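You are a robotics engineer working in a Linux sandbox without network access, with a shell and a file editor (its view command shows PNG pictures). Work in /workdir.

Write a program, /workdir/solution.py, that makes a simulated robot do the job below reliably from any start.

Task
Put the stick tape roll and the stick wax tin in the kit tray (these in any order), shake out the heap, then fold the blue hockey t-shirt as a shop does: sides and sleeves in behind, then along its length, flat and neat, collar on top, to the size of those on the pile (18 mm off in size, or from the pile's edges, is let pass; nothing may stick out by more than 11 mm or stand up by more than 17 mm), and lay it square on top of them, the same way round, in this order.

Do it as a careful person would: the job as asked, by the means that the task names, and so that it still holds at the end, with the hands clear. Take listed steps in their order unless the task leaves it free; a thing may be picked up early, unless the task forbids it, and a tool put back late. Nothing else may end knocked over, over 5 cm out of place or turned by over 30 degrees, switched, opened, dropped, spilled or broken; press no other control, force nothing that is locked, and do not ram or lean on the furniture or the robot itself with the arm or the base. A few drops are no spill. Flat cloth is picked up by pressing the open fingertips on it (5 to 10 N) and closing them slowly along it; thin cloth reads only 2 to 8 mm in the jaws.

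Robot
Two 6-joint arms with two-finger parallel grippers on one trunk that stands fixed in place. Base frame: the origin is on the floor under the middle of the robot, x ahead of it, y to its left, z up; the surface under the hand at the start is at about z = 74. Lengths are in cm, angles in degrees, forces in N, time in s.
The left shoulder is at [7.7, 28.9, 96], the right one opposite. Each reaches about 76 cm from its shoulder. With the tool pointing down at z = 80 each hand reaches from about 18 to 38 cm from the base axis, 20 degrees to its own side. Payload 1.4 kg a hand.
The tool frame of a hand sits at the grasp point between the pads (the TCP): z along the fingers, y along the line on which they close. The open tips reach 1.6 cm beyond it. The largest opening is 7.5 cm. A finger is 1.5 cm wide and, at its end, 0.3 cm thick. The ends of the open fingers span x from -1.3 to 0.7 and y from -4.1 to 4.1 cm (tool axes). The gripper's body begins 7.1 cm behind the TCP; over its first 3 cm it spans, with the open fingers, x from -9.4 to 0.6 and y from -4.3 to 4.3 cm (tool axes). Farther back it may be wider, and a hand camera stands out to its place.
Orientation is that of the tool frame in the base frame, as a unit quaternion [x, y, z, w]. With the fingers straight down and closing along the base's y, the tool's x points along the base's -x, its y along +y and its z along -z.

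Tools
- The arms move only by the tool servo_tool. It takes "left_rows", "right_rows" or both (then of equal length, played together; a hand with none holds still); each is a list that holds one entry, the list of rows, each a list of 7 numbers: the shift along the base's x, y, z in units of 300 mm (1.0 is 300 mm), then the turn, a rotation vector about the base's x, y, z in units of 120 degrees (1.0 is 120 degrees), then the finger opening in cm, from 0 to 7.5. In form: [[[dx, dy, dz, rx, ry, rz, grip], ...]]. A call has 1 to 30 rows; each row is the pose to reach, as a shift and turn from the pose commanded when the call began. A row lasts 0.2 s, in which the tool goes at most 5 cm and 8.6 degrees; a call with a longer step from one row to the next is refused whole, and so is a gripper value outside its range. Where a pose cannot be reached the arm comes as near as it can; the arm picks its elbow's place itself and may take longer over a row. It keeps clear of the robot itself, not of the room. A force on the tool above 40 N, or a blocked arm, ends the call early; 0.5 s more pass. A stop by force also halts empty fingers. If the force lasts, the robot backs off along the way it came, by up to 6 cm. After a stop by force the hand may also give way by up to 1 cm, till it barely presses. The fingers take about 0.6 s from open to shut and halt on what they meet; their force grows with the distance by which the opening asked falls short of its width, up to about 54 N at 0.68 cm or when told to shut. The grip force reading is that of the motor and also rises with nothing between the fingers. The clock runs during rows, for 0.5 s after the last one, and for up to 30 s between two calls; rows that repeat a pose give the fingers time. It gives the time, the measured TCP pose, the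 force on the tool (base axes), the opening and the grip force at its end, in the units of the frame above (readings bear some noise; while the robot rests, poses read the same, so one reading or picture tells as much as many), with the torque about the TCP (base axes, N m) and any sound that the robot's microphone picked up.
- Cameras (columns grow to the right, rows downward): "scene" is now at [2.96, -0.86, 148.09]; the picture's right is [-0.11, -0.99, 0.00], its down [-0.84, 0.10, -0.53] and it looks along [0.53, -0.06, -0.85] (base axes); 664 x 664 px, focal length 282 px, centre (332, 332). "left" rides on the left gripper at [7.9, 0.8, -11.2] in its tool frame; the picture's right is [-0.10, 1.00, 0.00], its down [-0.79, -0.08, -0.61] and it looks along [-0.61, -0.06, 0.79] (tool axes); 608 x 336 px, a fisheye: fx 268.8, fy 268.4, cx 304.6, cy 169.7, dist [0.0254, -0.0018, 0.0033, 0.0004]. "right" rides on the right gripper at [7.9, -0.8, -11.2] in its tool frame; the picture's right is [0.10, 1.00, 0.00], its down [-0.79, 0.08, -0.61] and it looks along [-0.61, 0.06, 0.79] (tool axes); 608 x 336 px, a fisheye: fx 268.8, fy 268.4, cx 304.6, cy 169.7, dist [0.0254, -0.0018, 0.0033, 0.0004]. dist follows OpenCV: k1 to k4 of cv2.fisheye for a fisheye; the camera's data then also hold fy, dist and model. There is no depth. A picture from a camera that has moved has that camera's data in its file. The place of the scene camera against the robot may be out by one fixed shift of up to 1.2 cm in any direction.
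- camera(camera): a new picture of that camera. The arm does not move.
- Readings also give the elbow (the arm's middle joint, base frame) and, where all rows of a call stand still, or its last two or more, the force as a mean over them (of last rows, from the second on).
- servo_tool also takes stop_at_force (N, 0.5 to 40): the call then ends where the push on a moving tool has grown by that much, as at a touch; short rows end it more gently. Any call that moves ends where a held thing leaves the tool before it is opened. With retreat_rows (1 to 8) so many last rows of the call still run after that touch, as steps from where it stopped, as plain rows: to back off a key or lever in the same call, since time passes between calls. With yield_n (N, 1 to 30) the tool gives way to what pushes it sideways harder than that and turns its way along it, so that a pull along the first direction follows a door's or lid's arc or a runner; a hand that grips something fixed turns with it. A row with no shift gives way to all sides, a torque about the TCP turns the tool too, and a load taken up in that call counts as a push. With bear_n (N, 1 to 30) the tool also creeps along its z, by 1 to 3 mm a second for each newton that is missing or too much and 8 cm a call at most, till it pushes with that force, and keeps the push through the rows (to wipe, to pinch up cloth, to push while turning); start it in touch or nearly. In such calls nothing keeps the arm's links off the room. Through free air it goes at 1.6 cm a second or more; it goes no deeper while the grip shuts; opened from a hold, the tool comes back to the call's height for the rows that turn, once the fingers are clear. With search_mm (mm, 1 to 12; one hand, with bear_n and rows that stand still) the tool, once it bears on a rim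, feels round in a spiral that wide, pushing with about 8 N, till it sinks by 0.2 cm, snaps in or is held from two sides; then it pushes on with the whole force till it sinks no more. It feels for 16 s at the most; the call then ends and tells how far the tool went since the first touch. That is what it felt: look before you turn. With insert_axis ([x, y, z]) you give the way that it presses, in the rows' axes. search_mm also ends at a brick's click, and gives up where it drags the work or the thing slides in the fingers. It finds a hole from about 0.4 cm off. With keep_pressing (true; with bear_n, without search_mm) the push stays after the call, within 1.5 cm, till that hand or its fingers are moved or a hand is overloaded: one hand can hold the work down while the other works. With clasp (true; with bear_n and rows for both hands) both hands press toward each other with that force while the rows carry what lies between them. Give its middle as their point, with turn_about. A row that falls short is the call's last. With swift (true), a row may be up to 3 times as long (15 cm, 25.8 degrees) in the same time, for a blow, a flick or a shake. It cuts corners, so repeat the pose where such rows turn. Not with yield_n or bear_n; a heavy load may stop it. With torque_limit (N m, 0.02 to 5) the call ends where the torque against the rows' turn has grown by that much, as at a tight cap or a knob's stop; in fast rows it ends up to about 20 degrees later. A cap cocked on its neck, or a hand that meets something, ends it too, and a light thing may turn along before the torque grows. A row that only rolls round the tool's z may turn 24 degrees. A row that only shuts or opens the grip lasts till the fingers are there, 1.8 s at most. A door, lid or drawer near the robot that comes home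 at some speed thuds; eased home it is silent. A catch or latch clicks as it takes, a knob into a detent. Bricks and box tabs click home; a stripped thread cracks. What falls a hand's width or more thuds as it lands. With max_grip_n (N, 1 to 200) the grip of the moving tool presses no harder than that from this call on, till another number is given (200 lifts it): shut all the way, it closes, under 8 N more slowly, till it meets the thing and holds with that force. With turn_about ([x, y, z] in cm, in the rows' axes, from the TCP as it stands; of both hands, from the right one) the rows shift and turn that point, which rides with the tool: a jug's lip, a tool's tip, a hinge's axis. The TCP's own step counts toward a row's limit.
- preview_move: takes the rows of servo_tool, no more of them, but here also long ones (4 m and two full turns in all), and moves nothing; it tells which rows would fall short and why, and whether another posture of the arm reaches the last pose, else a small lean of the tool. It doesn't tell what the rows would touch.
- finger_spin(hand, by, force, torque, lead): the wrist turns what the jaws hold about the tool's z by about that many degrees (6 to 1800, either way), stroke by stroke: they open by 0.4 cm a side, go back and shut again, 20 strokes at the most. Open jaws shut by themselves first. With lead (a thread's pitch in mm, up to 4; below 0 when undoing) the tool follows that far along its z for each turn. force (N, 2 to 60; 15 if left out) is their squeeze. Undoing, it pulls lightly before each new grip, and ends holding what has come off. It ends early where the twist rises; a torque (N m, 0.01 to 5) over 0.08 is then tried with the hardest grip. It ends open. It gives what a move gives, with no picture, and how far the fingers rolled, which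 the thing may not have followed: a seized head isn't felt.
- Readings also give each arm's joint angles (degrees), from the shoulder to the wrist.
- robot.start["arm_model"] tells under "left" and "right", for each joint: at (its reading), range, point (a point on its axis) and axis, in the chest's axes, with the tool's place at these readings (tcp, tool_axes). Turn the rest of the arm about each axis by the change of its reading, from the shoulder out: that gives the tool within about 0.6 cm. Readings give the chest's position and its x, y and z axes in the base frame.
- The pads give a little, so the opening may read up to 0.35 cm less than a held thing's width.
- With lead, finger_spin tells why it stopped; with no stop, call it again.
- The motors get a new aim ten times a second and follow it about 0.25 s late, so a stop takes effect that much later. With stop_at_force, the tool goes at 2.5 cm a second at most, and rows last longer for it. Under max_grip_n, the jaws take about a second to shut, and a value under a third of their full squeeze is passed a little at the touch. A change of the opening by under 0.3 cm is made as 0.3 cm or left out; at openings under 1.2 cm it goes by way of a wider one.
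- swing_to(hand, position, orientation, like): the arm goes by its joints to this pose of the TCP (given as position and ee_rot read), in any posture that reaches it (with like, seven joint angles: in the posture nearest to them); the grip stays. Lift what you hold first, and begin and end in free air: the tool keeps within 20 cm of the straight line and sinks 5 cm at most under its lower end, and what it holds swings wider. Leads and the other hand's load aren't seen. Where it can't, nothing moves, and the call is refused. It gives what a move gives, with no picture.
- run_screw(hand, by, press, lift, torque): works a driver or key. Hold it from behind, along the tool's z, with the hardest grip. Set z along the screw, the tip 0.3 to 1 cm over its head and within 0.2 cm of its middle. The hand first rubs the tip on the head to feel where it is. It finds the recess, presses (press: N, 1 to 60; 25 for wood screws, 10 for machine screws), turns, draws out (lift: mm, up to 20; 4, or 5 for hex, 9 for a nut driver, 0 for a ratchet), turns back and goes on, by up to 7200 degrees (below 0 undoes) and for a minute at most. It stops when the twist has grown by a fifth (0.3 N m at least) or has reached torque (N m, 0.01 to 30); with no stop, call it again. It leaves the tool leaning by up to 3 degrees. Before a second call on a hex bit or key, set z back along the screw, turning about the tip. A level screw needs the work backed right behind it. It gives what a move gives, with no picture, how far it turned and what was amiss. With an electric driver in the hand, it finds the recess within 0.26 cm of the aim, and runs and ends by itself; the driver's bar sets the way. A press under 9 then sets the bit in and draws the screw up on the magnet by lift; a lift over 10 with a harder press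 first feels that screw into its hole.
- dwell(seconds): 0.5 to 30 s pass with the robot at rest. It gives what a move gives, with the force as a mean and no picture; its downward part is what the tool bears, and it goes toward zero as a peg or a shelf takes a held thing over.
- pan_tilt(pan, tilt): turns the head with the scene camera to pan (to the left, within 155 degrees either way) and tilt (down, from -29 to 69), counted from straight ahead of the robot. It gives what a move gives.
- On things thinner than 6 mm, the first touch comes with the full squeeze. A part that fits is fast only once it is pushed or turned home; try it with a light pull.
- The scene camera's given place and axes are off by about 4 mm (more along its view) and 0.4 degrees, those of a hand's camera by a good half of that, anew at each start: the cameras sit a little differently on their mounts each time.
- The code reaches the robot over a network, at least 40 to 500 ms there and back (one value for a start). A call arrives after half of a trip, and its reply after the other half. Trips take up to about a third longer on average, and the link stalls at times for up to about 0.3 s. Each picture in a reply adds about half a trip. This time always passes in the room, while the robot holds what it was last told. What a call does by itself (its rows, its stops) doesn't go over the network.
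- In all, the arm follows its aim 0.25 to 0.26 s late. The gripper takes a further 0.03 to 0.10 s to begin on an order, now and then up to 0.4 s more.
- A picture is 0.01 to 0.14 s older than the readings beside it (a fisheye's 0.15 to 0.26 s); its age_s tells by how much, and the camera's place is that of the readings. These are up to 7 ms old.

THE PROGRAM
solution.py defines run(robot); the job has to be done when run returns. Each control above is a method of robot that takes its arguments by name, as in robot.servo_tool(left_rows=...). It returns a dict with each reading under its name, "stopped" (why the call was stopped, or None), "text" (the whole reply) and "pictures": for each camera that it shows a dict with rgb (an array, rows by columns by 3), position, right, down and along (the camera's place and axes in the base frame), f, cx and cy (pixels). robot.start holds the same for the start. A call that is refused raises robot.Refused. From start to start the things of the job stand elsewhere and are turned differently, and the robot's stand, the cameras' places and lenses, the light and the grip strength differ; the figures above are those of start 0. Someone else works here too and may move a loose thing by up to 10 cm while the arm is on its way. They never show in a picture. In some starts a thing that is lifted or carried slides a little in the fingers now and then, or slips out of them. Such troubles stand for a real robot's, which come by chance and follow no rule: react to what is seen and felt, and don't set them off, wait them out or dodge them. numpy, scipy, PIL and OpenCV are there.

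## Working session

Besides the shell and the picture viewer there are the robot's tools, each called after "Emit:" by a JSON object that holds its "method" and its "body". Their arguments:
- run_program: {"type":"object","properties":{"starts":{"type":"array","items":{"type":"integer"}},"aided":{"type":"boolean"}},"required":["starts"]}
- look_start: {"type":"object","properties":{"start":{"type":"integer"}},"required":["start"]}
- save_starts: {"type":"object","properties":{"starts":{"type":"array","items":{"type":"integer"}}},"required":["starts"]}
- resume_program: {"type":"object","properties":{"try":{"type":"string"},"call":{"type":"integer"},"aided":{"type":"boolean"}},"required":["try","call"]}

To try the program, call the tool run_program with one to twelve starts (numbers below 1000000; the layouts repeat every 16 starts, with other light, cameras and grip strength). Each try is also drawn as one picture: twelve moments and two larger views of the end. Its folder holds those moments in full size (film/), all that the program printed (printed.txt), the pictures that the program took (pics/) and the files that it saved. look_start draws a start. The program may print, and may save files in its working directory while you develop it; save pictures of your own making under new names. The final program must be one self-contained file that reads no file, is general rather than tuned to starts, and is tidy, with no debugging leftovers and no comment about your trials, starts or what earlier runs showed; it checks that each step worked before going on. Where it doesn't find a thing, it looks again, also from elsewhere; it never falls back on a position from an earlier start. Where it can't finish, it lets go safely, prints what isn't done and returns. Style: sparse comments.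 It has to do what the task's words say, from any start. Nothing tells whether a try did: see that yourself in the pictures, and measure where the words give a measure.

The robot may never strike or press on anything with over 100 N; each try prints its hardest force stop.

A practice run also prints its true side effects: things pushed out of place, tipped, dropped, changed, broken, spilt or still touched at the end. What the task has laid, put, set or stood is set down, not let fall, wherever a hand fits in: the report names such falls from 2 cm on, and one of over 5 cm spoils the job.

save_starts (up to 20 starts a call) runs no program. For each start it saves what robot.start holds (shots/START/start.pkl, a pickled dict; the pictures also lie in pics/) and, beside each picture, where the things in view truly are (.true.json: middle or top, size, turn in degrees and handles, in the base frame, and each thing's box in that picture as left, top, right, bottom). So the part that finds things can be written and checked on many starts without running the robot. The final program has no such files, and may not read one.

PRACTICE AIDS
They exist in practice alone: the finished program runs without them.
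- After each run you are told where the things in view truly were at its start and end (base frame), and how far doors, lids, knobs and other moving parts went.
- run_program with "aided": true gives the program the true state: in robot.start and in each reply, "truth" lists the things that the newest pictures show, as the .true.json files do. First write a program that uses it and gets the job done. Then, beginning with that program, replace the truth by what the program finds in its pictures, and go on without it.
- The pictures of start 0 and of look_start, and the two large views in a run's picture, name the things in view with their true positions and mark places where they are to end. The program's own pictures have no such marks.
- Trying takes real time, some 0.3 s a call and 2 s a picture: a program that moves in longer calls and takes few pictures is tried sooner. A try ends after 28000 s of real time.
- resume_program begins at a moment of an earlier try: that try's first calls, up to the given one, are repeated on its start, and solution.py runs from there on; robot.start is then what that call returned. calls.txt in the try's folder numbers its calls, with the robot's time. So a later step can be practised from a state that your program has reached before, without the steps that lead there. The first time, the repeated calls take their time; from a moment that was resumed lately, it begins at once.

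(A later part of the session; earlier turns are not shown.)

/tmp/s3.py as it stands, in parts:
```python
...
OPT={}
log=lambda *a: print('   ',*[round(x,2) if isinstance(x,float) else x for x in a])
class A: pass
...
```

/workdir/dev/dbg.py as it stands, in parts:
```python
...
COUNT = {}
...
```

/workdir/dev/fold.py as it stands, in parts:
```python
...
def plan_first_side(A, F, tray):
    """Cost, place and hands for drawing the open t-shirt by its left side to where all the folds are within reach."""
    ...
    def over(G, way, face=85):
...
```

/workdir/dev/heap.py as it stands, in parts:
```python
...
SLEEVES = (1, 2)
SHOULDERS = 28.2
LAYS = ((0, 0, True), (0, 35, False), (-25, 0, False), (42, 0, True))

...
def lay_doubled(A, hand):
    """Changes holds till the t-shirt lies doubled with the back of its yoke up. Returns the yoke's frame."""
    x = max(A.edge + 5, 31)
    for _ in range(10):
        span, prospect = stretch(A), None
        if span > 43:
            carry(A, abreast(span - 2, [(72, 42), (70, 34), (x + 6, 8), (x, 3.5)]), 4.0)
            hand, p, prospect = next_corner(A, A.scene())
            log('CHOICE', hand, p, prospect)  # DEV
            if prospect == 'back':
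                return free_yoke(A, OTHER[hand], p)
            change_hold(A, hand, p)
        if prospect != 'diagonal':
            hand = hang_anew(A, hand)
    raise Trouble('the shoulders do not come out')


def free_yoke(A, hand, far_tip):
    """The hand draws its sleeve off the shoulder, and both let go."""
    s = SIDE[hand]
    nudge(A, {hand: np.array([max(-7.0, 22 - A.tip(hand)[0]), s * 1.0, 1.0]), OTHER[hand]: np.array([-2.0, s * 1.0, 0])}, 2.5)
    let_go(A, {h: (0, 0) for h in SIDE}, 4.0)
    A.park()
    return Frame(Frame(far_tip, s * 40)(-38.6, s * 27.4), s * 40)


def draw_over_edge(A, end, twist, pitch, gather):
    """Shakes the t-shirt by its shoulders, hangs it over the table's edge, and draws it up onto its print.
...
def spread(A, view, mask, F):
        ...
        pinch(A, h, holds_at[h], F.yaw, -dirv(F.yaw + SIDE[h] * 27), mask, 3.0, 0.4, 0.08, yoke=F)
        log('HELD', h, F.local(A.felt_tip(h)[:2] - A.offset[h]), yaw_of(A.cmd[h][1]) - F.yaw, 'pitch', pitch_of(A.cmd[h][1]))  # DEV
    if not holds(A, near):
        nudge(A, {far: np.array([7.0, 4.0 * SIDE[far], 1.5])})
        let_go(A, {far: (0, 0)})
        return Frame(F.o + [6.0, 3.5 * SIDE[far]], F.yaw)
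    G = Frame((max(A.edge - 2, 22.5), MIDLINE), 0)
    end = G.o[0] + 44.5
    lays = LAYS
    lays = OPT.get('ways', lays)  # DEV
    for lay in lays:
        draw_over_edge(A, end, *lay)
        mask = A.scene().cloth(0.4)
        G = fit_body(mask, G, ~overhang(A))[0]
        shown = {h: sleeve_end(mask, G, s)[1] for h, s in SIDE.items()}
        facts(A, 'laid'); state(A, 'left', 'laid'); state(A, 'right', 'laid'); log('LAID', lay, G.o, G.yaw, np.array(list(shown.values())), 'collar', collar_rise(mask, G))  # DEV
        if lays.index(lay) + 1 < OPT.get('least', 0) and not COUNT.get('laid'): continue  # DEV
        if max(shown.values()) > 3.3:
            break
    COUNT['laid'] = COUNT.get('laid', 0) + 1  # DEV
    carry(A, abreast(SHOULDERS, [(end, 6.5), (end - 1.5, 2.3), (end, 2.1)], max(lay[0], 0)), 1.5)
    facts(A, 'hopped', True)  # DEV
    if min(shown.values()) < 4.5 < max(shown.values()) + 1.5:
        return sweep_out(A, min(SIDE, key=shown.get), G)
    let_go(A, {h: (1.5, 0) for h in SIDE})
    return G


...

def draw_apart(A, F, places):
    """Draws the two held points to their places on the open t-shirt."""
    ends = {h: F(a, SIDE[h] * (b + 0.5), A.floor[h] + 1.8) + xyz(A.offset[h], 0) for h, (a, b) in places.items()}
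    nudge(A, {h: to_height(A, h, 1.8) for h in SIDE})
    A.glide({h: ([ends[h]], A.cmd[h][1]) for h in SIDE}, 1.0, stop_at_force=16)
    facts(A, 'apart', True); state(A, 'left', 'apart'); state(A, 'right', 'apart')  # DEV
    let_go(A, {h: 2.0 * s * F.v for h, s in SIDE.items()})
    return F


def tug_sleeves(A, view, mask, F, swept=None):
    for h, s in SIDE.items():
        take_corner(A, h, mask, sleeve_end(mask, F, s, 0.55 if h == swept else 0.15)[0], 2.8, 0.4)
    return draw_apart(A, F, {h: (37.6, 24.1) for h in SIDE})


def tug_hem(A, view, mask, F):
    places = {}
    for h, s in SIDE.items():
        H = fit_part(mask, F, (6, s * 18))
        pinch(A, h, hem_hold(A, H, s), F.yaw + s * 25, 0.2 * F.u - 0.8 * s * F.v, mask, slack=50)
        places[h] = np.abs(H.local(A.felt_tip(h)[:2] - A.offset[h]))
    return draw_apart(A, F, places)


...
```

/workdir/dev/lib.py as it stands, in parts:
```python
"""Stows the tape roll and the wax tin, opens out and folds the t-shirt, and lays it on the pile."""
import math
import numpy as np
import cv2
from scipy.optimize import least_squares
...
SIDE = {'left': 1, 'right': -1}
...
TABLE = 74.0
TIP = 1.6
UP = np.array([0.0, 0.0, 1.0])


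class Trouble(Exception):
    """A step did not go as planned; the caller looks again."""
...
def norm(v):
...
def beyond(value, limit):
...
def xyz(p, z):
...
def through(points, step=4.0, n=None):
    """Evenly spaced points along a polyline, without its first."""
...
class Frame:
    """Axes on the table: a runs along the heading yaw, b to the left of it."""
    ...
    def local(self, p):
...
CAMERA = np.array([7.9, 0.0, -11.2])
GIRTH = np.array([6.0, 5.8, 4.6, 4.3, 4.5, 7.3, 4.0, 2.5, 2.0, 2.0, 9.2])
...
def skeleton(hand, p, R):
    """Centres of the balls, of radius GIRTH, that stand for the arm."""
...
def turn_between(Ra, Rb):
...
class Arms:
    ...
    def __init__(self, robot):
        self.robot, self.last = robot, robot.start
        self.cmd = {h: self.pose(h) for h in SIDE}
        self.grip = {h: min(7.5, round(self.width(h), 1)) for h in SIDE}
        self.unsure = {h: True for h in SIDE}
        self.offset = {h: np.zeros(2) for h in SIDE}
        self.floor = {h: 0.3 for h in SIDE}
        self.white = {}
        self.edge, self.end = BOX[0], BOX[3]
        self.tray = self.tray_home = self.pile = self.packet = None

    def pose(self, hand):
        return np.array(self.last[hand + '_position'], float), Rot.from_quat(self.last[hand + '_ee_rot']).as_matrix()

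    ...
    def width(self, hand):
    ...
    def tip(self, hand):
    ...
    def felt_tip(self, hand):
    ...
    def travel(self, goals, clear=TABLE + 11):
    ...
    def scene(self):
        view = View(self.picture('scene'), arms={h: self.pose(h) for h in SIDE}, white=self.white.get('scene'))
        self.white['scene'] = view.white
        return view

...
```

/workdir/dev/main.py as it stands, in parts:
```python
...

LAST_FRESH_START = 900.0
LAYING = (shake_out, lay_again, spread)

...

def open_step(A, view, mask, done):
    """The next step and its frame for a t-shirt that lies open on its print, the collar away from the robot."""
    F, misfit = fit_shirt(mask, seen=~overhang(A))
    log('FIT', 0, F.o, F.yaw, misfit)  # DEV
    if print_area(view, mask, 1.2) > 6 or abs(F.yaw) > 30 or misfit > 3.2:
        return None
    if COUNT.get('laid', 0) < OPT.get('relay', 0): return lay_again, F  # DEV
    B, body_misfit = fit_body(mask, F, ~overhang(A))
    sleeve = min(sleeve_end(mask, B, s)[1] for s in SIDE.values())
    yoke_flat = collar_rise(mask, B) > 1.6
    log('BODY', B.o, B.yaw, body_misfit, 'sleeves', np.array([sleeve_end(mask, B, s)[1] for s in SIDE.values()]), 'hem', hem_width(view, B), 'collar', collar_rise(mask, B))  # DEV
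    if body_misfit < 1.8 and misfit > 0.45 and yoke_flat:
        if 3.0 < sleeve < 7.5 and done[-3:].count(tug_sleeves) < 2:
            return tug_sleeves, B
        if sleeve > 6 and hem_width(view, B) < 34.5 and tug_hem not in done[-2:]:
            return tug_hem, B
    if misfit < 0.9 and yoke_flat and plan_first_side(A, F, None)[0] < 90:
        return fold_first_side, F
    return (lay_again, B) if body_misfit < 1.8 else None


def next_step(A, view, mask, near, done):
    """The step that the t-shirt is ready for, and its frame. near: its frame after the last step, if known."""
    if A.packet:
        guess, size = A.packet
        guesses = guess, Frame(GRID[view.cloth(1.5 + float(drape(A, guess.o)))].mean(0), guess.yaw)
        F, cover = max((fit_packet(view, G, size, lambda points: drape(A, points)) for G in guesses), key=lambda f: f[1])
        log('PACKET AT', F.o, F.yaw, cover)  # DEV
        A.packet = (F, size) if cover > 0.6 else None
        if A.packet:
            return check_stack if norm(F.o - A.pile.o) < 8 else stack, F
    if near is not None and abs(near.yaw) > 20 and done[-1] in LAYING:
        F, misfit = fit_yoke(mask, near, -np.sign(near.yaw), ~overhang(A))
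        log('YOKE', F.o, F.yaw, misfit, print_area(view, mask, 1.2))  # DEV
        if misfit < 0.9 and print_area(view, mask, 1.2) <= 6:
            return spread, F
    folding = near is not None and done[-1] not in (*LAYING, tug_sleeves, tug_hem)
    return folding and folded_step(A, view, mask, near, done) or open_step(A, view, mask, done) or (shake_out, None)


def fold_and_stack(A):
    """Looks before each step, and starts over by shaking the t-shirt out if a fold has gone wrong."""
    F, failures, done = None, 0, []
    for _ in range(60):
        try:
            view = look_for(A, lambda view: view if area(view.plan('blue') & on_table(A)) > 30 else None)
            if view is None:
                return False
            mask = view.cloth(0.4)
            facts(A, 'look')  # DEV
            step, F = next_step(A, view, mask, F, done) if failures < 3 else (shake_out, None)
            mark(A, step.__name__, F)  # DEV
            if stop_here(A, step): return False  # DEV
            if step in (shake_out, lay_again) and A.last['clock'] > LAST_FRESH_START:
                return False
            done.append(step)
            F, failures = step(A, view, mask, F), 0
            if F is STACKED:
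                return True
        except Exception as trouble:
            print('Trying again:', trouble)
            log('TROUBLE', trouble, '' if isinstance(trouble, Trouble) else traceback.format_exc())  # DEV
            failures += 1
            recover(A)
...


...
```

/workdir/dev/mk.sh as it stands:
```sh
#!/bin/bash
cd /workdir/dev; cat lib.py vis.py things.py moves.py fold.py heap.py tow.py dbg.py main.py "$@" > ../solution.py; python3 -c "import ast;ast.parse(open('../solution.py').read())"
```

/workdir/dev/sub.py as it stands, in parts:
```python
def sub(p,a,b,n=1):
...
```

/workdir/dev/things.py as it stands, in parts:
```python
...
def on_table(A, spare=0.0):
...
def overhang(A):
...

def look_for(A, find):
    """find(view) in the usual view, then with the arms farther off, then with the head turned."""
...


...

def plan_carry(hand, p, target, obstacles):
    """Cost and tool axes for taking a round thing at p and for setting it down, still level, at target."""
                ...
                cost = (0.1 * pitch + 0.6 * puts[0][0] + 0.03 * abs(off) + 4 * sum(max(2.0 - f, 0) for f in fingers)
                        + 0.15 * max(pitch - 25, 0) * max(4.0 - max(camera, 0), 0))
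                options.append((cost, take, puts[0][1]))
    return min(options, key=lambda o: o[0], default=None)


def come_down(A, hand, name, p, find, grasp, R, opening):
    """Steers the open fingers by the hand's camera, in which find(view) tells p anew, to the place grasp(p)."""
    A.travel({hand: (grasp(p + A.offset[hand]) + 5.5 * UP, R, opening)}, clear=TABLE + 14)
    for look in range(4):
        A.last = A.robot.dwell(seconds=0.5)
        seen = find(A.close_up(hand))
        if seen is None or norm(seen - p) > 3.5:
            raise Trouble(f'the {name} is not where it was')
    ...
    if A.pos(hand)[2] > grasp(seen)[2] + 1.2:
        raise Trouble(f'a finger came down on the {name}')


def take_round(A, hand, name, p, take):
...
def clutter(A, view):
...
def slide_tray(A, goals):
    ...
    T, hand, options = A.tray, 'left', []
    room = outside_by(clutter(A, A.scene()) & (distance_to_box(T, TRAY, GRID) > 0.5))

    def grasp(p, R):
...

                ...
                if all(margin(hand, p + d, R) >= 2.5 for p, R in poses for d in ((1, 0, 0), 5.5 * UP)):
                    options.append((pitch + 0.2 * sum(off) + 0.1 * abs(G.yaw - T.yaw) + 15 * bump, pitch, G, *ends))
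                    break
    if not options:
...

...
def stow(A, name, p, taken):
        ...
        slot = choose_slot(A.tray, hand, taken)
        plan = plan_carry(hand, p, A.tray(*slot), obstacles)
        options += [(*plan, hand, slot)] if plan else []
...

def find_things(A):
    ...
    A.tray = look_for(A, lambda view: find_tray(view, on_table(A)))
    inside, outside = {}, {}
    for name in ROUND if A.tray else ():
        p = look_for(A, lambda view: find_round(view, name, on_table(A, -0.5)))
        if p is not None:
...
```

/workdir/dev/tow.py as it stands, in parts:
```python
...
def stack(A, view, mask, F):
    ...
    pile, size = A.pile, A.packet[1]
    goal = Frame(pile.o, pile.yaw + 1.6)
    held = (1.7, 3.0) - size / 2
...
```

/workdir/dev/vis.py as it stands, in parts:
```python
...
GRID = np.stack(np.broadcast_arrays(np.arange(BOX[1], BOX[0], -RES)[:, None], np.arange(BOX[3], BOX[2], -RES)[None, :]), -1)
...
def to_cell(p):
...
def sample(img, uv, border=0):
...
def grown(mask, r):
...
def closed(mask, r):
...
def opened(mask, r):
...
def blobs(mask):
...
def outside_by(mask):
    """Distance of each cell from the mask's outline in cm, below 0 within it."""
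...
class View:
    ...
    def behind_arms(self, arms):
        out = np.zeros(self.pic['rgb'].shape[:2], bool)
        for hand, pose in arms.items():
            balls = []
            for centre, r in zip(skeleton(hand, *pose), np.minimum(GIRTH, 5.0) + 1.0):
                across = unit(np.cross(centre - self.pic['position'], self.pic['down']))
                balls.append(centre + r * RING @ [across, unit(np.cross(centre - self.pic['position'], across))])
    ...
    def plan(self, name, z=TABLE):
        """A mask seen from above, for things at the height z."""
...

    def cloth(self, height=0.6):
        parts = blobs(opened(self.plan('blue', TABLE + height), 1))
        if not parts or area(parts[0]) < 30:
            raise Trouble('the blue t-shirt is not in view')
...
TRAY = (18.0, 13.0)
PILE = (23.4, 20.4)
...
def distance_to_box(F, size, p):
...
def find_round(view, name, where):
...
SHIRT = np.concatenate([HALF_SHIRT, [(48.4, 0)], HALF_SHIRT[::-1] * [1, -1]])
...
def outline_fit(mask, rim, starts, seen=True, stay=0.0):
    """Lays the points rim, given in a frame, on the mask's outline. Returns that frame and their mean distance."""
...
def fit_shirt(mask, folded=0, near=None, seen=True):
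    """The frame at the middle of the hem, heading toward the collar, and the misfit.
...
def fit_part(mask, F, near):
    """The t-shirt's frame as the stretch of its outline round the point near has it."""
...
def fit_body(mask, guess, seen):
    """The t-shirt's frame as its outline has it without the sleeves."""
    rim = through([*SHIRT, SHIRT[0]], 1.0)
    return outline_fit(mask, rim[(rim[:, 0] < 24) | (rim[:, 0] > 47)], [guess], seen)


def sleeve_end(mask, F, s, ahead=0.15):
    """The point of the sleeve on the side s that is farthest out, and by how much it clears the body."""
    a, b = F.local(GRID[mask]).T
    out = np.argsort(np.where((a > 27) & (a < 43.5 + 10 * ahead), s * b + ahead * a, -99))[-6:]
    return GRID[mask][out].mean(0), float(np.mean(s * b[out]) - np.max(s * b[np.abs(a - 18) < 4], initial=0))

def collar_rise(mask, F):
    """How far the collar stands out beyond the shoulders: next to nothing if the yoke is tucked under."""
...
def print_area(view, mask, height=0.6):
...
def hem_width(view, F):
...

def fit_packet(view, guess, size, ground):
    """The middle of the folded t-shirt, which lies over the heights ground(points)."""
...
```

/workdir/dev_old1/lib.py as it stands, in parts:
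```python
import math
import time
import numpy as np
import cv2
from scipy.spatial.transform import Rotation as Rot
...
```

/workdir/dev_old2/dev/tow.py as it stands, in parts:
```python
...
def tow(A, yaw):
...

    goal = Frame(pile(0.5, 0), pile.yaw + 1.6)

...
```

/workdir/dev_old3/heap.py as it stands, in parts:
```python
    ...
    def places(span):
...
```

View /workdir/v/open1.png

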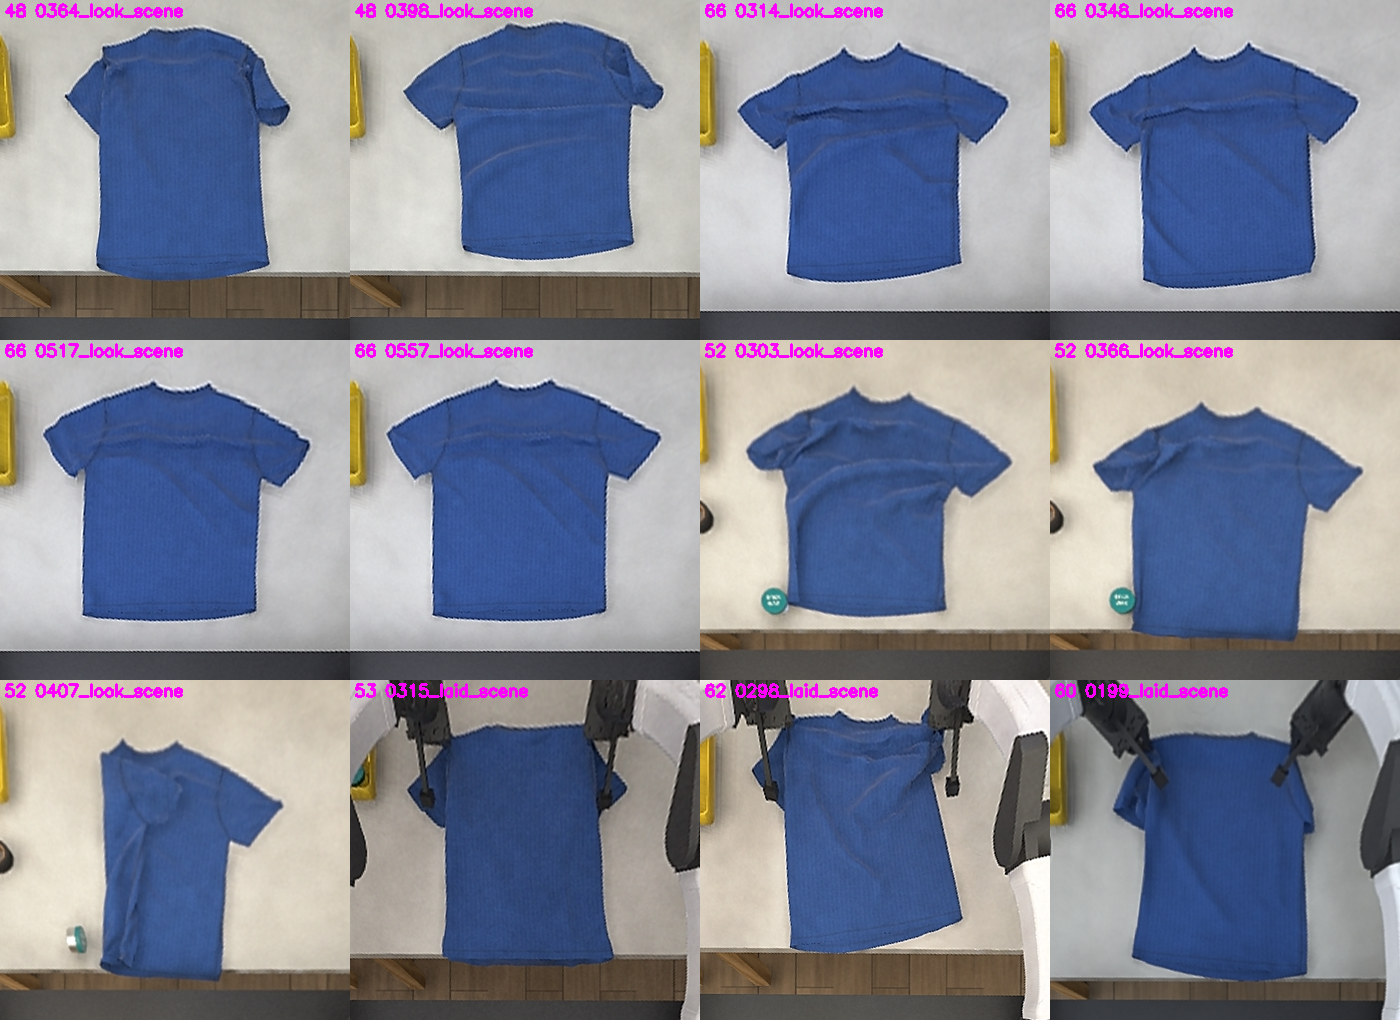

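```bash
cd /workdir; cp -r dev dev_old10; grep -n -m12 -E 'things|seen|TRAY|tray at' runs/029_start53/log.txt | cut -c1-200; grep -m8 -E 'things|wax tin left|wax tin right|  !' runs/029_start52/log.txt | cut -c1-260
cd dev; python3 - <<'E'
from sub import sub
# lib
sub('lib.py','import math\n','import math\nimport time\n')
sub('lib.py','UP = np.array([0.0, 0.0, 1.0])\n','UP = np.array([0.0, 0.0, 1.0])\nPATIENCE = 7400.0\n')
sub('lib.py','''        self.white = {}
''','''        self.white, self.failed, self.began = {}, [], time.monotonic()
''')
sub('lib.py','''    def pose(self, hand):
''','''    def out_of_time(self):
        return time.monotonic() - self.began > PATIENCE

    def pose(self, hand):
''')
sub('lib.py',"arms={h: self.pose(h) for h in SIDE}","arms={h: (*self.pose(h), self.width(h)) for h in SIDE}")
# vis
sub('vis.py','''        for hand, pose in arms.items():
            balls = []
            for centre, r in zip(skeleton(hand, *pose), np.minimum(GIRTH, 5.0) + 1.0):
''','''        for hand, (p, R, opening) in arms.items():
            balls, radii = [], np.minimum(GIRTH, 5.0) + 1.0
            radii[8] += 0.4 * opening
            for centre, r in zip(skeleton(hand, p, R), radii):
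''')
sub('vis.py','''    def cloth(self, height=0.6):
        parts = blobs(opened(self.plan('blue', TABLE + height), 1))
''','''    def cloth(self, height=0.6, bridge=0):
        parts = blobs(closed(opened(self.plan('blue', TABLE + height), 1), bridge))
''')
sub('vis.py','''    """The t-shirt's frame as its outline has it without the sleeves."""
    rim = through([*SHIRT, SHIRT[0]], 1.0)
    return outline_fit(mask, rim[(rim[:, 0] < 24) | (rim[:, 0] > 47)], [guess], seen)
''','''    """The t-shirt's frame as its outline has it without the sleeves."""
    rim = through([*SHIRT, SHIRT[0]], 1.0)
    return outline_fit(mask, rim[(rim[:, 0] < 24) | (rim[:, 0] > 47)], [guess], seen)


def fit_top(mask, guess):
    """The t-shirt's frame as its sides and shoulders have it, wherever the hem may be."""
    rim = through([*SHIRT, SHIRT[0]], 1.0)
    return outline_fit(mask, rim[(np.abs(rim[:, 0] - 16) < 8) | (rim[:, 0] > 44)], [guess], stay=0.002)
''')
sub('vis.py','''def fit_packet(''','''def hem_shortfall(mask, F):
    """How far ridges have drawn the hem's corners up toward the collar."""
    a, b = F.local(GRID[mask]).T
    return float(np.mean([np.min(a[np.abs(b - 13 * s) < 1], initial=20) for s in (1, -1)]))


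def fit_packet(''')
# things
sub('things.py','''def look_for(''','''def in_sight(A, mask):
    """All but the strip of the table's edge that the cloth hangs over."""
    return ~(overhang(A) & grown(mask & overhang(A), 8).any(0))


def look_for(''')
sub('things.py','''def plan_carry(hand, p, target, obstacles):''','''def failures_like(A, p, R):
    return sum(norm(p - q) < 4 and norm(turn_between(R, S)) < 0.4 for q, S in A.failed)


def plan_carry(A, hand, p, target, obstacles):''')
sub('things.py','''                        + 0.15 * max(pitch - 25, 0) * max(4.0 - max(camera, 0), 0))
''','''                        + 0.15 * max(pitch - 25, 0) * max(4.0 - max(camera, 0), 0)
                        + 2 * beyond(21, (at + take @ CAMERA)[0]) + 5 * failures_like(A, p, take))
''')
sub('things.py','''    A.travel({hand: (grasp(p + A.offset[hand]) + 5.5 * UP, R, opening)}, clear=TABLE + 14)
''','''    A.failed.append((p, R))
    A.travel({hand: (grasp(p + A.offset[hand]) + 5.5 * UP, R, opening)}, clear=TABLE + 14)
''')
sub('things.py','norm(seen - p) > 3.5:','norm(seen - p) > 5:')
sub('things.py','''        raise Trouble(f'a finger came down on the {name}')
''','''        raise Trouble(f'a finger came down on the {name}')
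    A.failed.pop()
''')
sub('things.py','plan = plan_carry(hand, p,','plan = plan_carry(A, hand, p,')
sub('things.py','''    room = outside_by(clutter(A, A.scene()) & (distance_to_box(T, TRAY, GRID) > 0.5))
''','''    things, within = clutter(A, A.scene()), distance_to_box(T, TRAY, GRID)
    room, contents = outside_by(things & (within > 0.5)), outside_by(things & (within < 0))
''')
sub('things.py','''                    options.append((pitch + 0.2 * sum(off) + 0.1 * abs(G.yaw - T.yaw) + 15 * bump, pitch, G, *ends))
''','''                    hindered = 3 * beyond(2.0, sample(contents, to_cell([ends[0].o]), 9)[0]) + 25 * failures_like(A, ends[0].o, poses[0][1])
                    options.append((pitch + 0.2 * sum(off) + 0.1 * abs(G.yaw - T.yaw) + 15 * bump + hindered, pitch, G, *ends))
''')
sub('things.py','''    inside, outside = {}, {}
''','''    inside, outside = {}, {}
    where = on_table(A, -0.5) & (A.pile is None or distance_to_box(A.pile, PILE, GRID) > 2)
''')
sub('things.py','find_round(view, name, on_table(A, -0.5)))','find_round(view, name, where))')
# heap
sub('heap.py','SHOULDERS = 28.2\nLAYS = ((0, 0, True), (0, 35, False), (-25, 0, False), (42, 0, True))','SHOULDERS = 28.2\nLAYS = ((0, 0, True), (0, 35, False), (42, 0, True), (-25, 0, False), (0, 0, True))')
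sub('heap.py','''    x = max(A.edge + 5, 31)
    for _ in range(10):
''','''    x = max(A.edge + 7, 31)
    for _ in range(10):
        if A.out_of_time():
            break
''')
sub('heap.py','max(-7.0, 22 - A.tip(hand)[0])','max(-7.0, max(A.edge, 22) - A.tip(hand)[0])')
sub('heap.py','''    lays = LAYS
    lays = OPT.get('ways', lays)  # DEV
    for lay in lays:
        draw_over_edge(A, end, *lay)
        mask = A.scene().cloth(0.4)
        G = fit_body(mask, G, ~overhang(A))[0]
''','''    for count, lay in enumerate(LAYS):
        draw_over_edge(A, end, *lay)
        mask = A.scene().cloth(0.4, 9)
        G = fit_body(mask, G, in_sight(A, mask))[0]
''')
sub('heap.py','''        if lays.index(lay) + 1 < OPT.get('least', 0) and not COUNT.get('laid'): continue  # DEV
        if max(shown.values()) > 3.3:
''','''        if min(shown.values()) > 3.6 - 0.3 * count or A.out_of_time():
''')
sub('heap.py','if min(shown.values()) < 4.5 < max(shown.values()) + 1.5:','if min(shown.values()) < 2.0 and max(shown.values()) > 3.0:')
sub('heap.py','''def draw_apart(A, F, places):
    """Draws the two held points to their places on the open t-shirt."""
    ends = {h: F(a, SIDE[h] * (b + 0.5), A.floor[h] + 1.8) + xyz(A.offset[h], 0) for h, (a, b) in places.items()}
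''','''def draw_apart(A, F, places):
    """Draws the two held points to their places on the open t-shirt."""
    ends = {h: F(a, SIDE[h] * (b + 0.5), A.floor[h] + 1.8) + xyz(A.offset[h], 0) for h, (a, b) in places.items()}
    ends = {h: np.maximum(end, (A.edge - 1.5, -np.inf, 0)) for h, end in ends.items()}
''')
sub('heap.py','{h: (37.6, 24.1) for h in SIDE}','{h: (36.6, 24.1) for h in SIDE}')
sub('heap.py','''        H = fit_part(mask, F, (6, s * 18))
''','''        H = fit_part(mask, Frame(F(np.clip(hem_shortfall(mask, F), 0, 6), 0), F.yaw), (6, s * 18))
''')
sub('heap.py','places[h] = np.abs(H.local(A.felt_tip(h)[:2] - A.offset[h]))','places[h] = np.abs(H.local(A.felt_tip(h)[:2] - A.offset[h])) - (0.7, 0)')
# tow
sub('tow.py','goal = Frame(pile.o, pile.yaw + 1.6)','goal = Frame(pile(0.5, 0), pile.yaw + 1.6)')
# main
sub('main.py','LAST_FRESH_START = 900.0\n','')
sub('main.py','''            if step in (shake_out, lay_again) and A.last['clock'] > LAST_FRESH_START:
                return False
''','''            if A.out_of_time() and step not in (measure_packet, stack, check_stack):
                return False
''')
s=open('main.py').read()
a=s.index('def open_step'); b=s.index('def next_step')
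s=s[:a]+'''def open_step(A, view, mask, done):
    """The next step and its frame for a t-shirt that lies open on its print, the collar away from the robot."""
    F, misfit = fit_shirt(mask, seen=in_sight(A, mask))
    log('FIT', 0, F.o, F.yaw, misfit)  # DEV
    if print_area(view, mask, 1.2) > 6 or abs(F.yaw) > 30 or misfit > 3.2:
        return None
    B, body_misfit = fit_top(mask, F)
    sleeve = min(sleeve_end(mask, B, s)[1] for s in SIDE.values())
    yoke_flat = collar_rise(mask, B) > 1.6
    tugs = list(takewhile(lambda step: step not in LAYING, reversed(done)))
    log('BODY', B.o, B.yaw, body_misfit, 'sleeves', np.array([sleeve_end(mask, B, s)[1] for s in SIDE.values()]), 'hem', hem_width(view, B), 'short', hem_shortfall(mask, B), 'collar', collar_rise(mask, B), 'edge', A.edge)  # DEV
    if body_misfit < 1.8 and misfit > 0.45 and yoke_flat:
        short = min(hem_shortfall(mask, B), B(hem_shortfall(mask, B), 0)[0] - A.edge + 2)
        if sleeve > 6 and (hem_width(view, B) < 34 or short > 2.5) and tug_sleeves in tugs and tug_hem not in tugs[:2]:
            return tug_hem, B
        if 2.4 < sleeve < 7.5 and tugs.count(tug_sleeves) < 3:
            return tug_sleeves, B
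        if sleeve > 6 and (hem_width(view, B) < 34 or short > 2.5) and tug_hem not in tugs:
            return tug_hem, B
    if misfit < (1.3 if tug_hem in tugs else 1.0) and sleeve > 6 and yoke_flat and plan_first_side(A, F, None)[0] < 90:
        return fold_first_side, F
    return (lay_again, B) if body_misfit < 1.8 else None


'''+s[b:]
open('main.py','w').write(s)
sub('lib.py','import time\n','import time\nfrom itertools import takewhile\n')
E
cd /workdir; T=runs/029_start; L(){ ls ${T}$1/tags/*look_scene.png | sed -n "$2p"; }; python3 /tmp/s3.py $(L 48 3) $(L 48 4) $(L 66 4) $(L 66 5) $(L 66 7) $(L 66 8) $(L 52 4) $(L 52 5) $(L 52 6) $(L 60 4) $(L 53 3) $(L 23 1) $(L 47 1) $(L 35 1) $(L 57 1) $(L 49 1) $(L 66 1) $(L 60 1) 2>&1 | cut -c1-200
```

```text
3:things [67.9  3.5] {} {'tape roll': array([49.5,  4.7]), 'wax tin': array([42.6, -5.3])}
4:tray at (array([67.9,  3.4]), np.float64(-30.0)) [{'name': 'tray', 'top': [68.7, 3.3, 74.4], 'size': [12.4, 17.4], 'yaw': -120.0}]
5:TRAY [67.9  3.4] -30.0 to [66.  35.5] 0.0 grip [60.   0.8] -30.0 [60.5 29.3] 0.0 pitch 33 cost 36.47
6:  seen [ 2.5 -1.2] miss [ 2.7 -1.4 -2.4]
9:tray at (array([67.8,  3.4]), np.float64(-29.0)) [{'name': 'tray', 'top': [68.6, 3.3, 74.4], 'size': [12.4, 17.4], 'yaw': -120.0}]
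10:TRAY [67.8  3.4] -29.0 to [66.  35.5] 0.0 grip [60.   0.7] -29.0 [60.5 29.3] 0.0 pitch 33 cost 36.14
11:  seen [ 2.6 -1.1] miss [ 3.  -0.9 -2.9]
14:tray at (array([66.9,  3.8]), np.float64(-30.5)) [{'name': 'tray', 'top': [67.7, 3.7, 74.4], 'size': [12.4, 17.4], 'yaw': -121.0}]
15:TRAY [66.9  3.8] -30.5 to [66.  35.5] 0.0 grip [59.   1.2] -30.5 [60.5 29.3] 0.0 pitch 30 cost 33.6
16:  seen [ 2.4 -0.7] miss [ 2.7 -0.6 -2.8]
19:tray at (array([66.6,  4. ]), np.float64(-30.5)) [{'name': 'tray', 'top': [67.4, 3.8, 74.4], 'size': [12.4, 17.4], 'yaw': -122.0}]
20:TRAY [66.6  4. ] -30.5 to [66.  35.5] 0.0 grip [58.7  1.4] -30.5 [60.5 29.3] 0.0 pitch 30 cost 33.61
things [55.2 16.8] {} {'tape roll': array([ 48.4, -79.7]), 'wax tin': array([29.2, 16.8])}
things [55.3 16.8] {} {'tape roll': array([ 48.6, -79.2]), 'wax tin': array([29.2, 16.8])}
wax tin left [29.2 16.8] [3.5 0. ] take [ 0.3 -0.2 -0.9] put [ 0.3 -0.1 -0.9]
   ! None [('left hand out of reach, approached as far as the arm can', "row 2 (row 2: the arm would meet the robot's body; short by 0.6 cm and 0.0 degrees)")]
things [55.3 16.8] {} {'tape roll': array([ 48.7, -79.2]), 'wax tin': array([29.2, 16.7])}
things [55.3 16.8] {} {'tape roll': array([ 48.3, -79.8]), 'wax tin': array([29.2, 16.8])}
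wax tin left [29.2 16.8] [3.5 0. ] take [ 0.3 -0.2 -0.9] put [ 0.3 -0.1 -0.9]
   ! None [('left hand out of reach, approached as far as the arm can', "row 3 (row 3: the arm would meet the robot's body; short by 0.9 cm and 0.0 degrees)")]
runs/029_start48/tags/0364_look_scene.png
    FIT 0 [26.9 -5.2] 2.0 1.8
    BODY [26.6 -2.9] -2.5 1.1 sleeves [6.9 4.3] hem 33.95 short 0.81 collar 3.76 edge 27.25
   -> tug_sleeves
runs/029_start48/tags/0398_look_scene.png
    FIT 0 [28.8 -7.8] 4.0 1.42
    BODY [28.1 -8.1] 2.25 0.81 sleeves [10.2  7.2] hem 33.95 short 3.52 collar 3.15 edge 27.75
   -> tug_sleeves
runs/029_start66/tags/0314_look_scene.png
    FIT 0 [23.9 -2.9] 0.75 1.5
    BODY [22.3 -4. ] 1.25 0.78 sleeves [9.3 9.9] hem 32.95 short 4.91 collar 4.27 edge 20.75
   -> tug_hem
runs/029_start66/tags/0348_look_scene.png
    FIT 0 [23.9 -4. ] 2.0 1.25
    BODY [22.3 -4.9] 2.5 0.74 sleeves [9.2 9.7] hem 33.95 short 3.41 collar 4.28 edge 20.75
   -> tug_hem
runs/029_start66/tags/0517_look_scene.png
    FIT 0 [24.9 -1.4] -2.75 0.95
    BODY [23.7 -0.4] -4.75 0.56 sleeves [9.  8.3] hem 34.6 short 2.84 collar 3.21 edge 20.75
   -> tug_hem
runs/029_start66/tags/0557_look_scene.png
    FIT 0 [25.2 -1.6] -1.0 0.84
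    BODY [24.2 -1.3] -2.75 0.64 sleeves [9.5 9.3] hem 34.45 short 2.38 collar 3.08 edge 20.75
   -> fold_first_side
runs/029_start52/tags/0303_look_scene.png
    FIT 0 [23.7 -1.2] -4.0 2.43
    BODY [21.3 -1. ] -3.75 1.39 sleeves [ 8.9 11.4] hem 29.25 short 6.8 collar 4.24 edge 24.5
   -> tug_hem
runs/029_start52/tags/0333_look_scene.png
    FIT 0 [19.4 -1.7] -4.0 1.13
    BODY [19.  -2.7] -2.0 0.89 sleeves [ 6.6 10.2] hem 33.75 short 3.35 collar 4.73 edge 23.25
   -> tug_sleeves
runs/029_start52/tags/0366_look_scene.png
    FIT 0 [19.  -0.6] -4.0 1.06
    BODY [18.4 -1.8] -2.5 0.85 sleeves [ 8.1 10.6] hem 32.65 short 4.13 collar 4.25 edge 23.5
   -> tug_hem
runs/029_start60/tags/0301_look_scene.png
    FIT 0 [ 67.5 -12.3] 165.5 4.17
   -> None
runs/029_start53/tags/0367_look_scene.png
    FIT 0 [25.6 -1.2] -13.5 3.6
   -> None
runs/029_start23/tags/0057_look_scene.png
    FIT 0 [ 25.1 -12.5] -2.5 0.27
    BODY [ 25.3 -12.5] -2.5 0.18 sleeves [9.5 9.5] hem 36.8 short -0.17 collar 3.62 edge 22.75
   -> fold_first_side
runs/029_start47/tags/0063_look_scene.png
    FIT 0 [ 18.1 -31.8] -2.5 0.44
    BODY [ 17.5 -31.7] -2.5 0.35 sleeves [9.3 8.9] hem 35.55 short 1.45 collar 3.63 edge 18.75
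   -> fold_first_side
runs/029_start35/tags/0056_look_scene.png
    FIT 0 [ 27.2 -21.1] -1.5 0.48
    BODY [ 26.3 -21. ] -1.5 0.33 sleeves [9.5 8.8] hem 35.7 short 1.67 collar 3.5 edge 23.0
   -> fold_first_side
runs/029_start57/tags/0056_look_scene.png
    FIT 0 [ 25.3 -15. ] -3.75 0.22
    BODY [ 25.  -14.9] -3.75 0.2 sleeves [9.3 9.3] hem 36.35 short 0.42 collar 3.38 edge 23.0
   -> fold_first_side
runs/029_start49/tags/0067_look_scene.png
    FIT 0 [ 25.8 -28.4] -1.0 0.34
    BODY [ 25.1 -28.6] -0.25 0.27 sleeves [9.  9.4] hem 35.8 short 1.1 collar 3.5 edge 23.25
   -> fold_first_side
runs/029_start66/tags/0073_look_scene.png
    FIT 0 [ 23.8 -18.9] 0.0 0.2
    BODY [ 23.5 -18.9] 0.0 0.19 sleeves [9.3 9.4] hem 36.2 short 0.34 collar 3.5 edge 20.75
   -> fold_first_side
runs/029_start60/tags/0073_look_scene.png
    FIT 0 [ 25.9 -16.3] -2.5 0.21
    BODY [ 25.9 -16.3] -2.5 0.16 sleeves [9.4 9.4] hem 36.45 short -0.01 collar 3.25 edge 23.0
   -> fold_first_side
```

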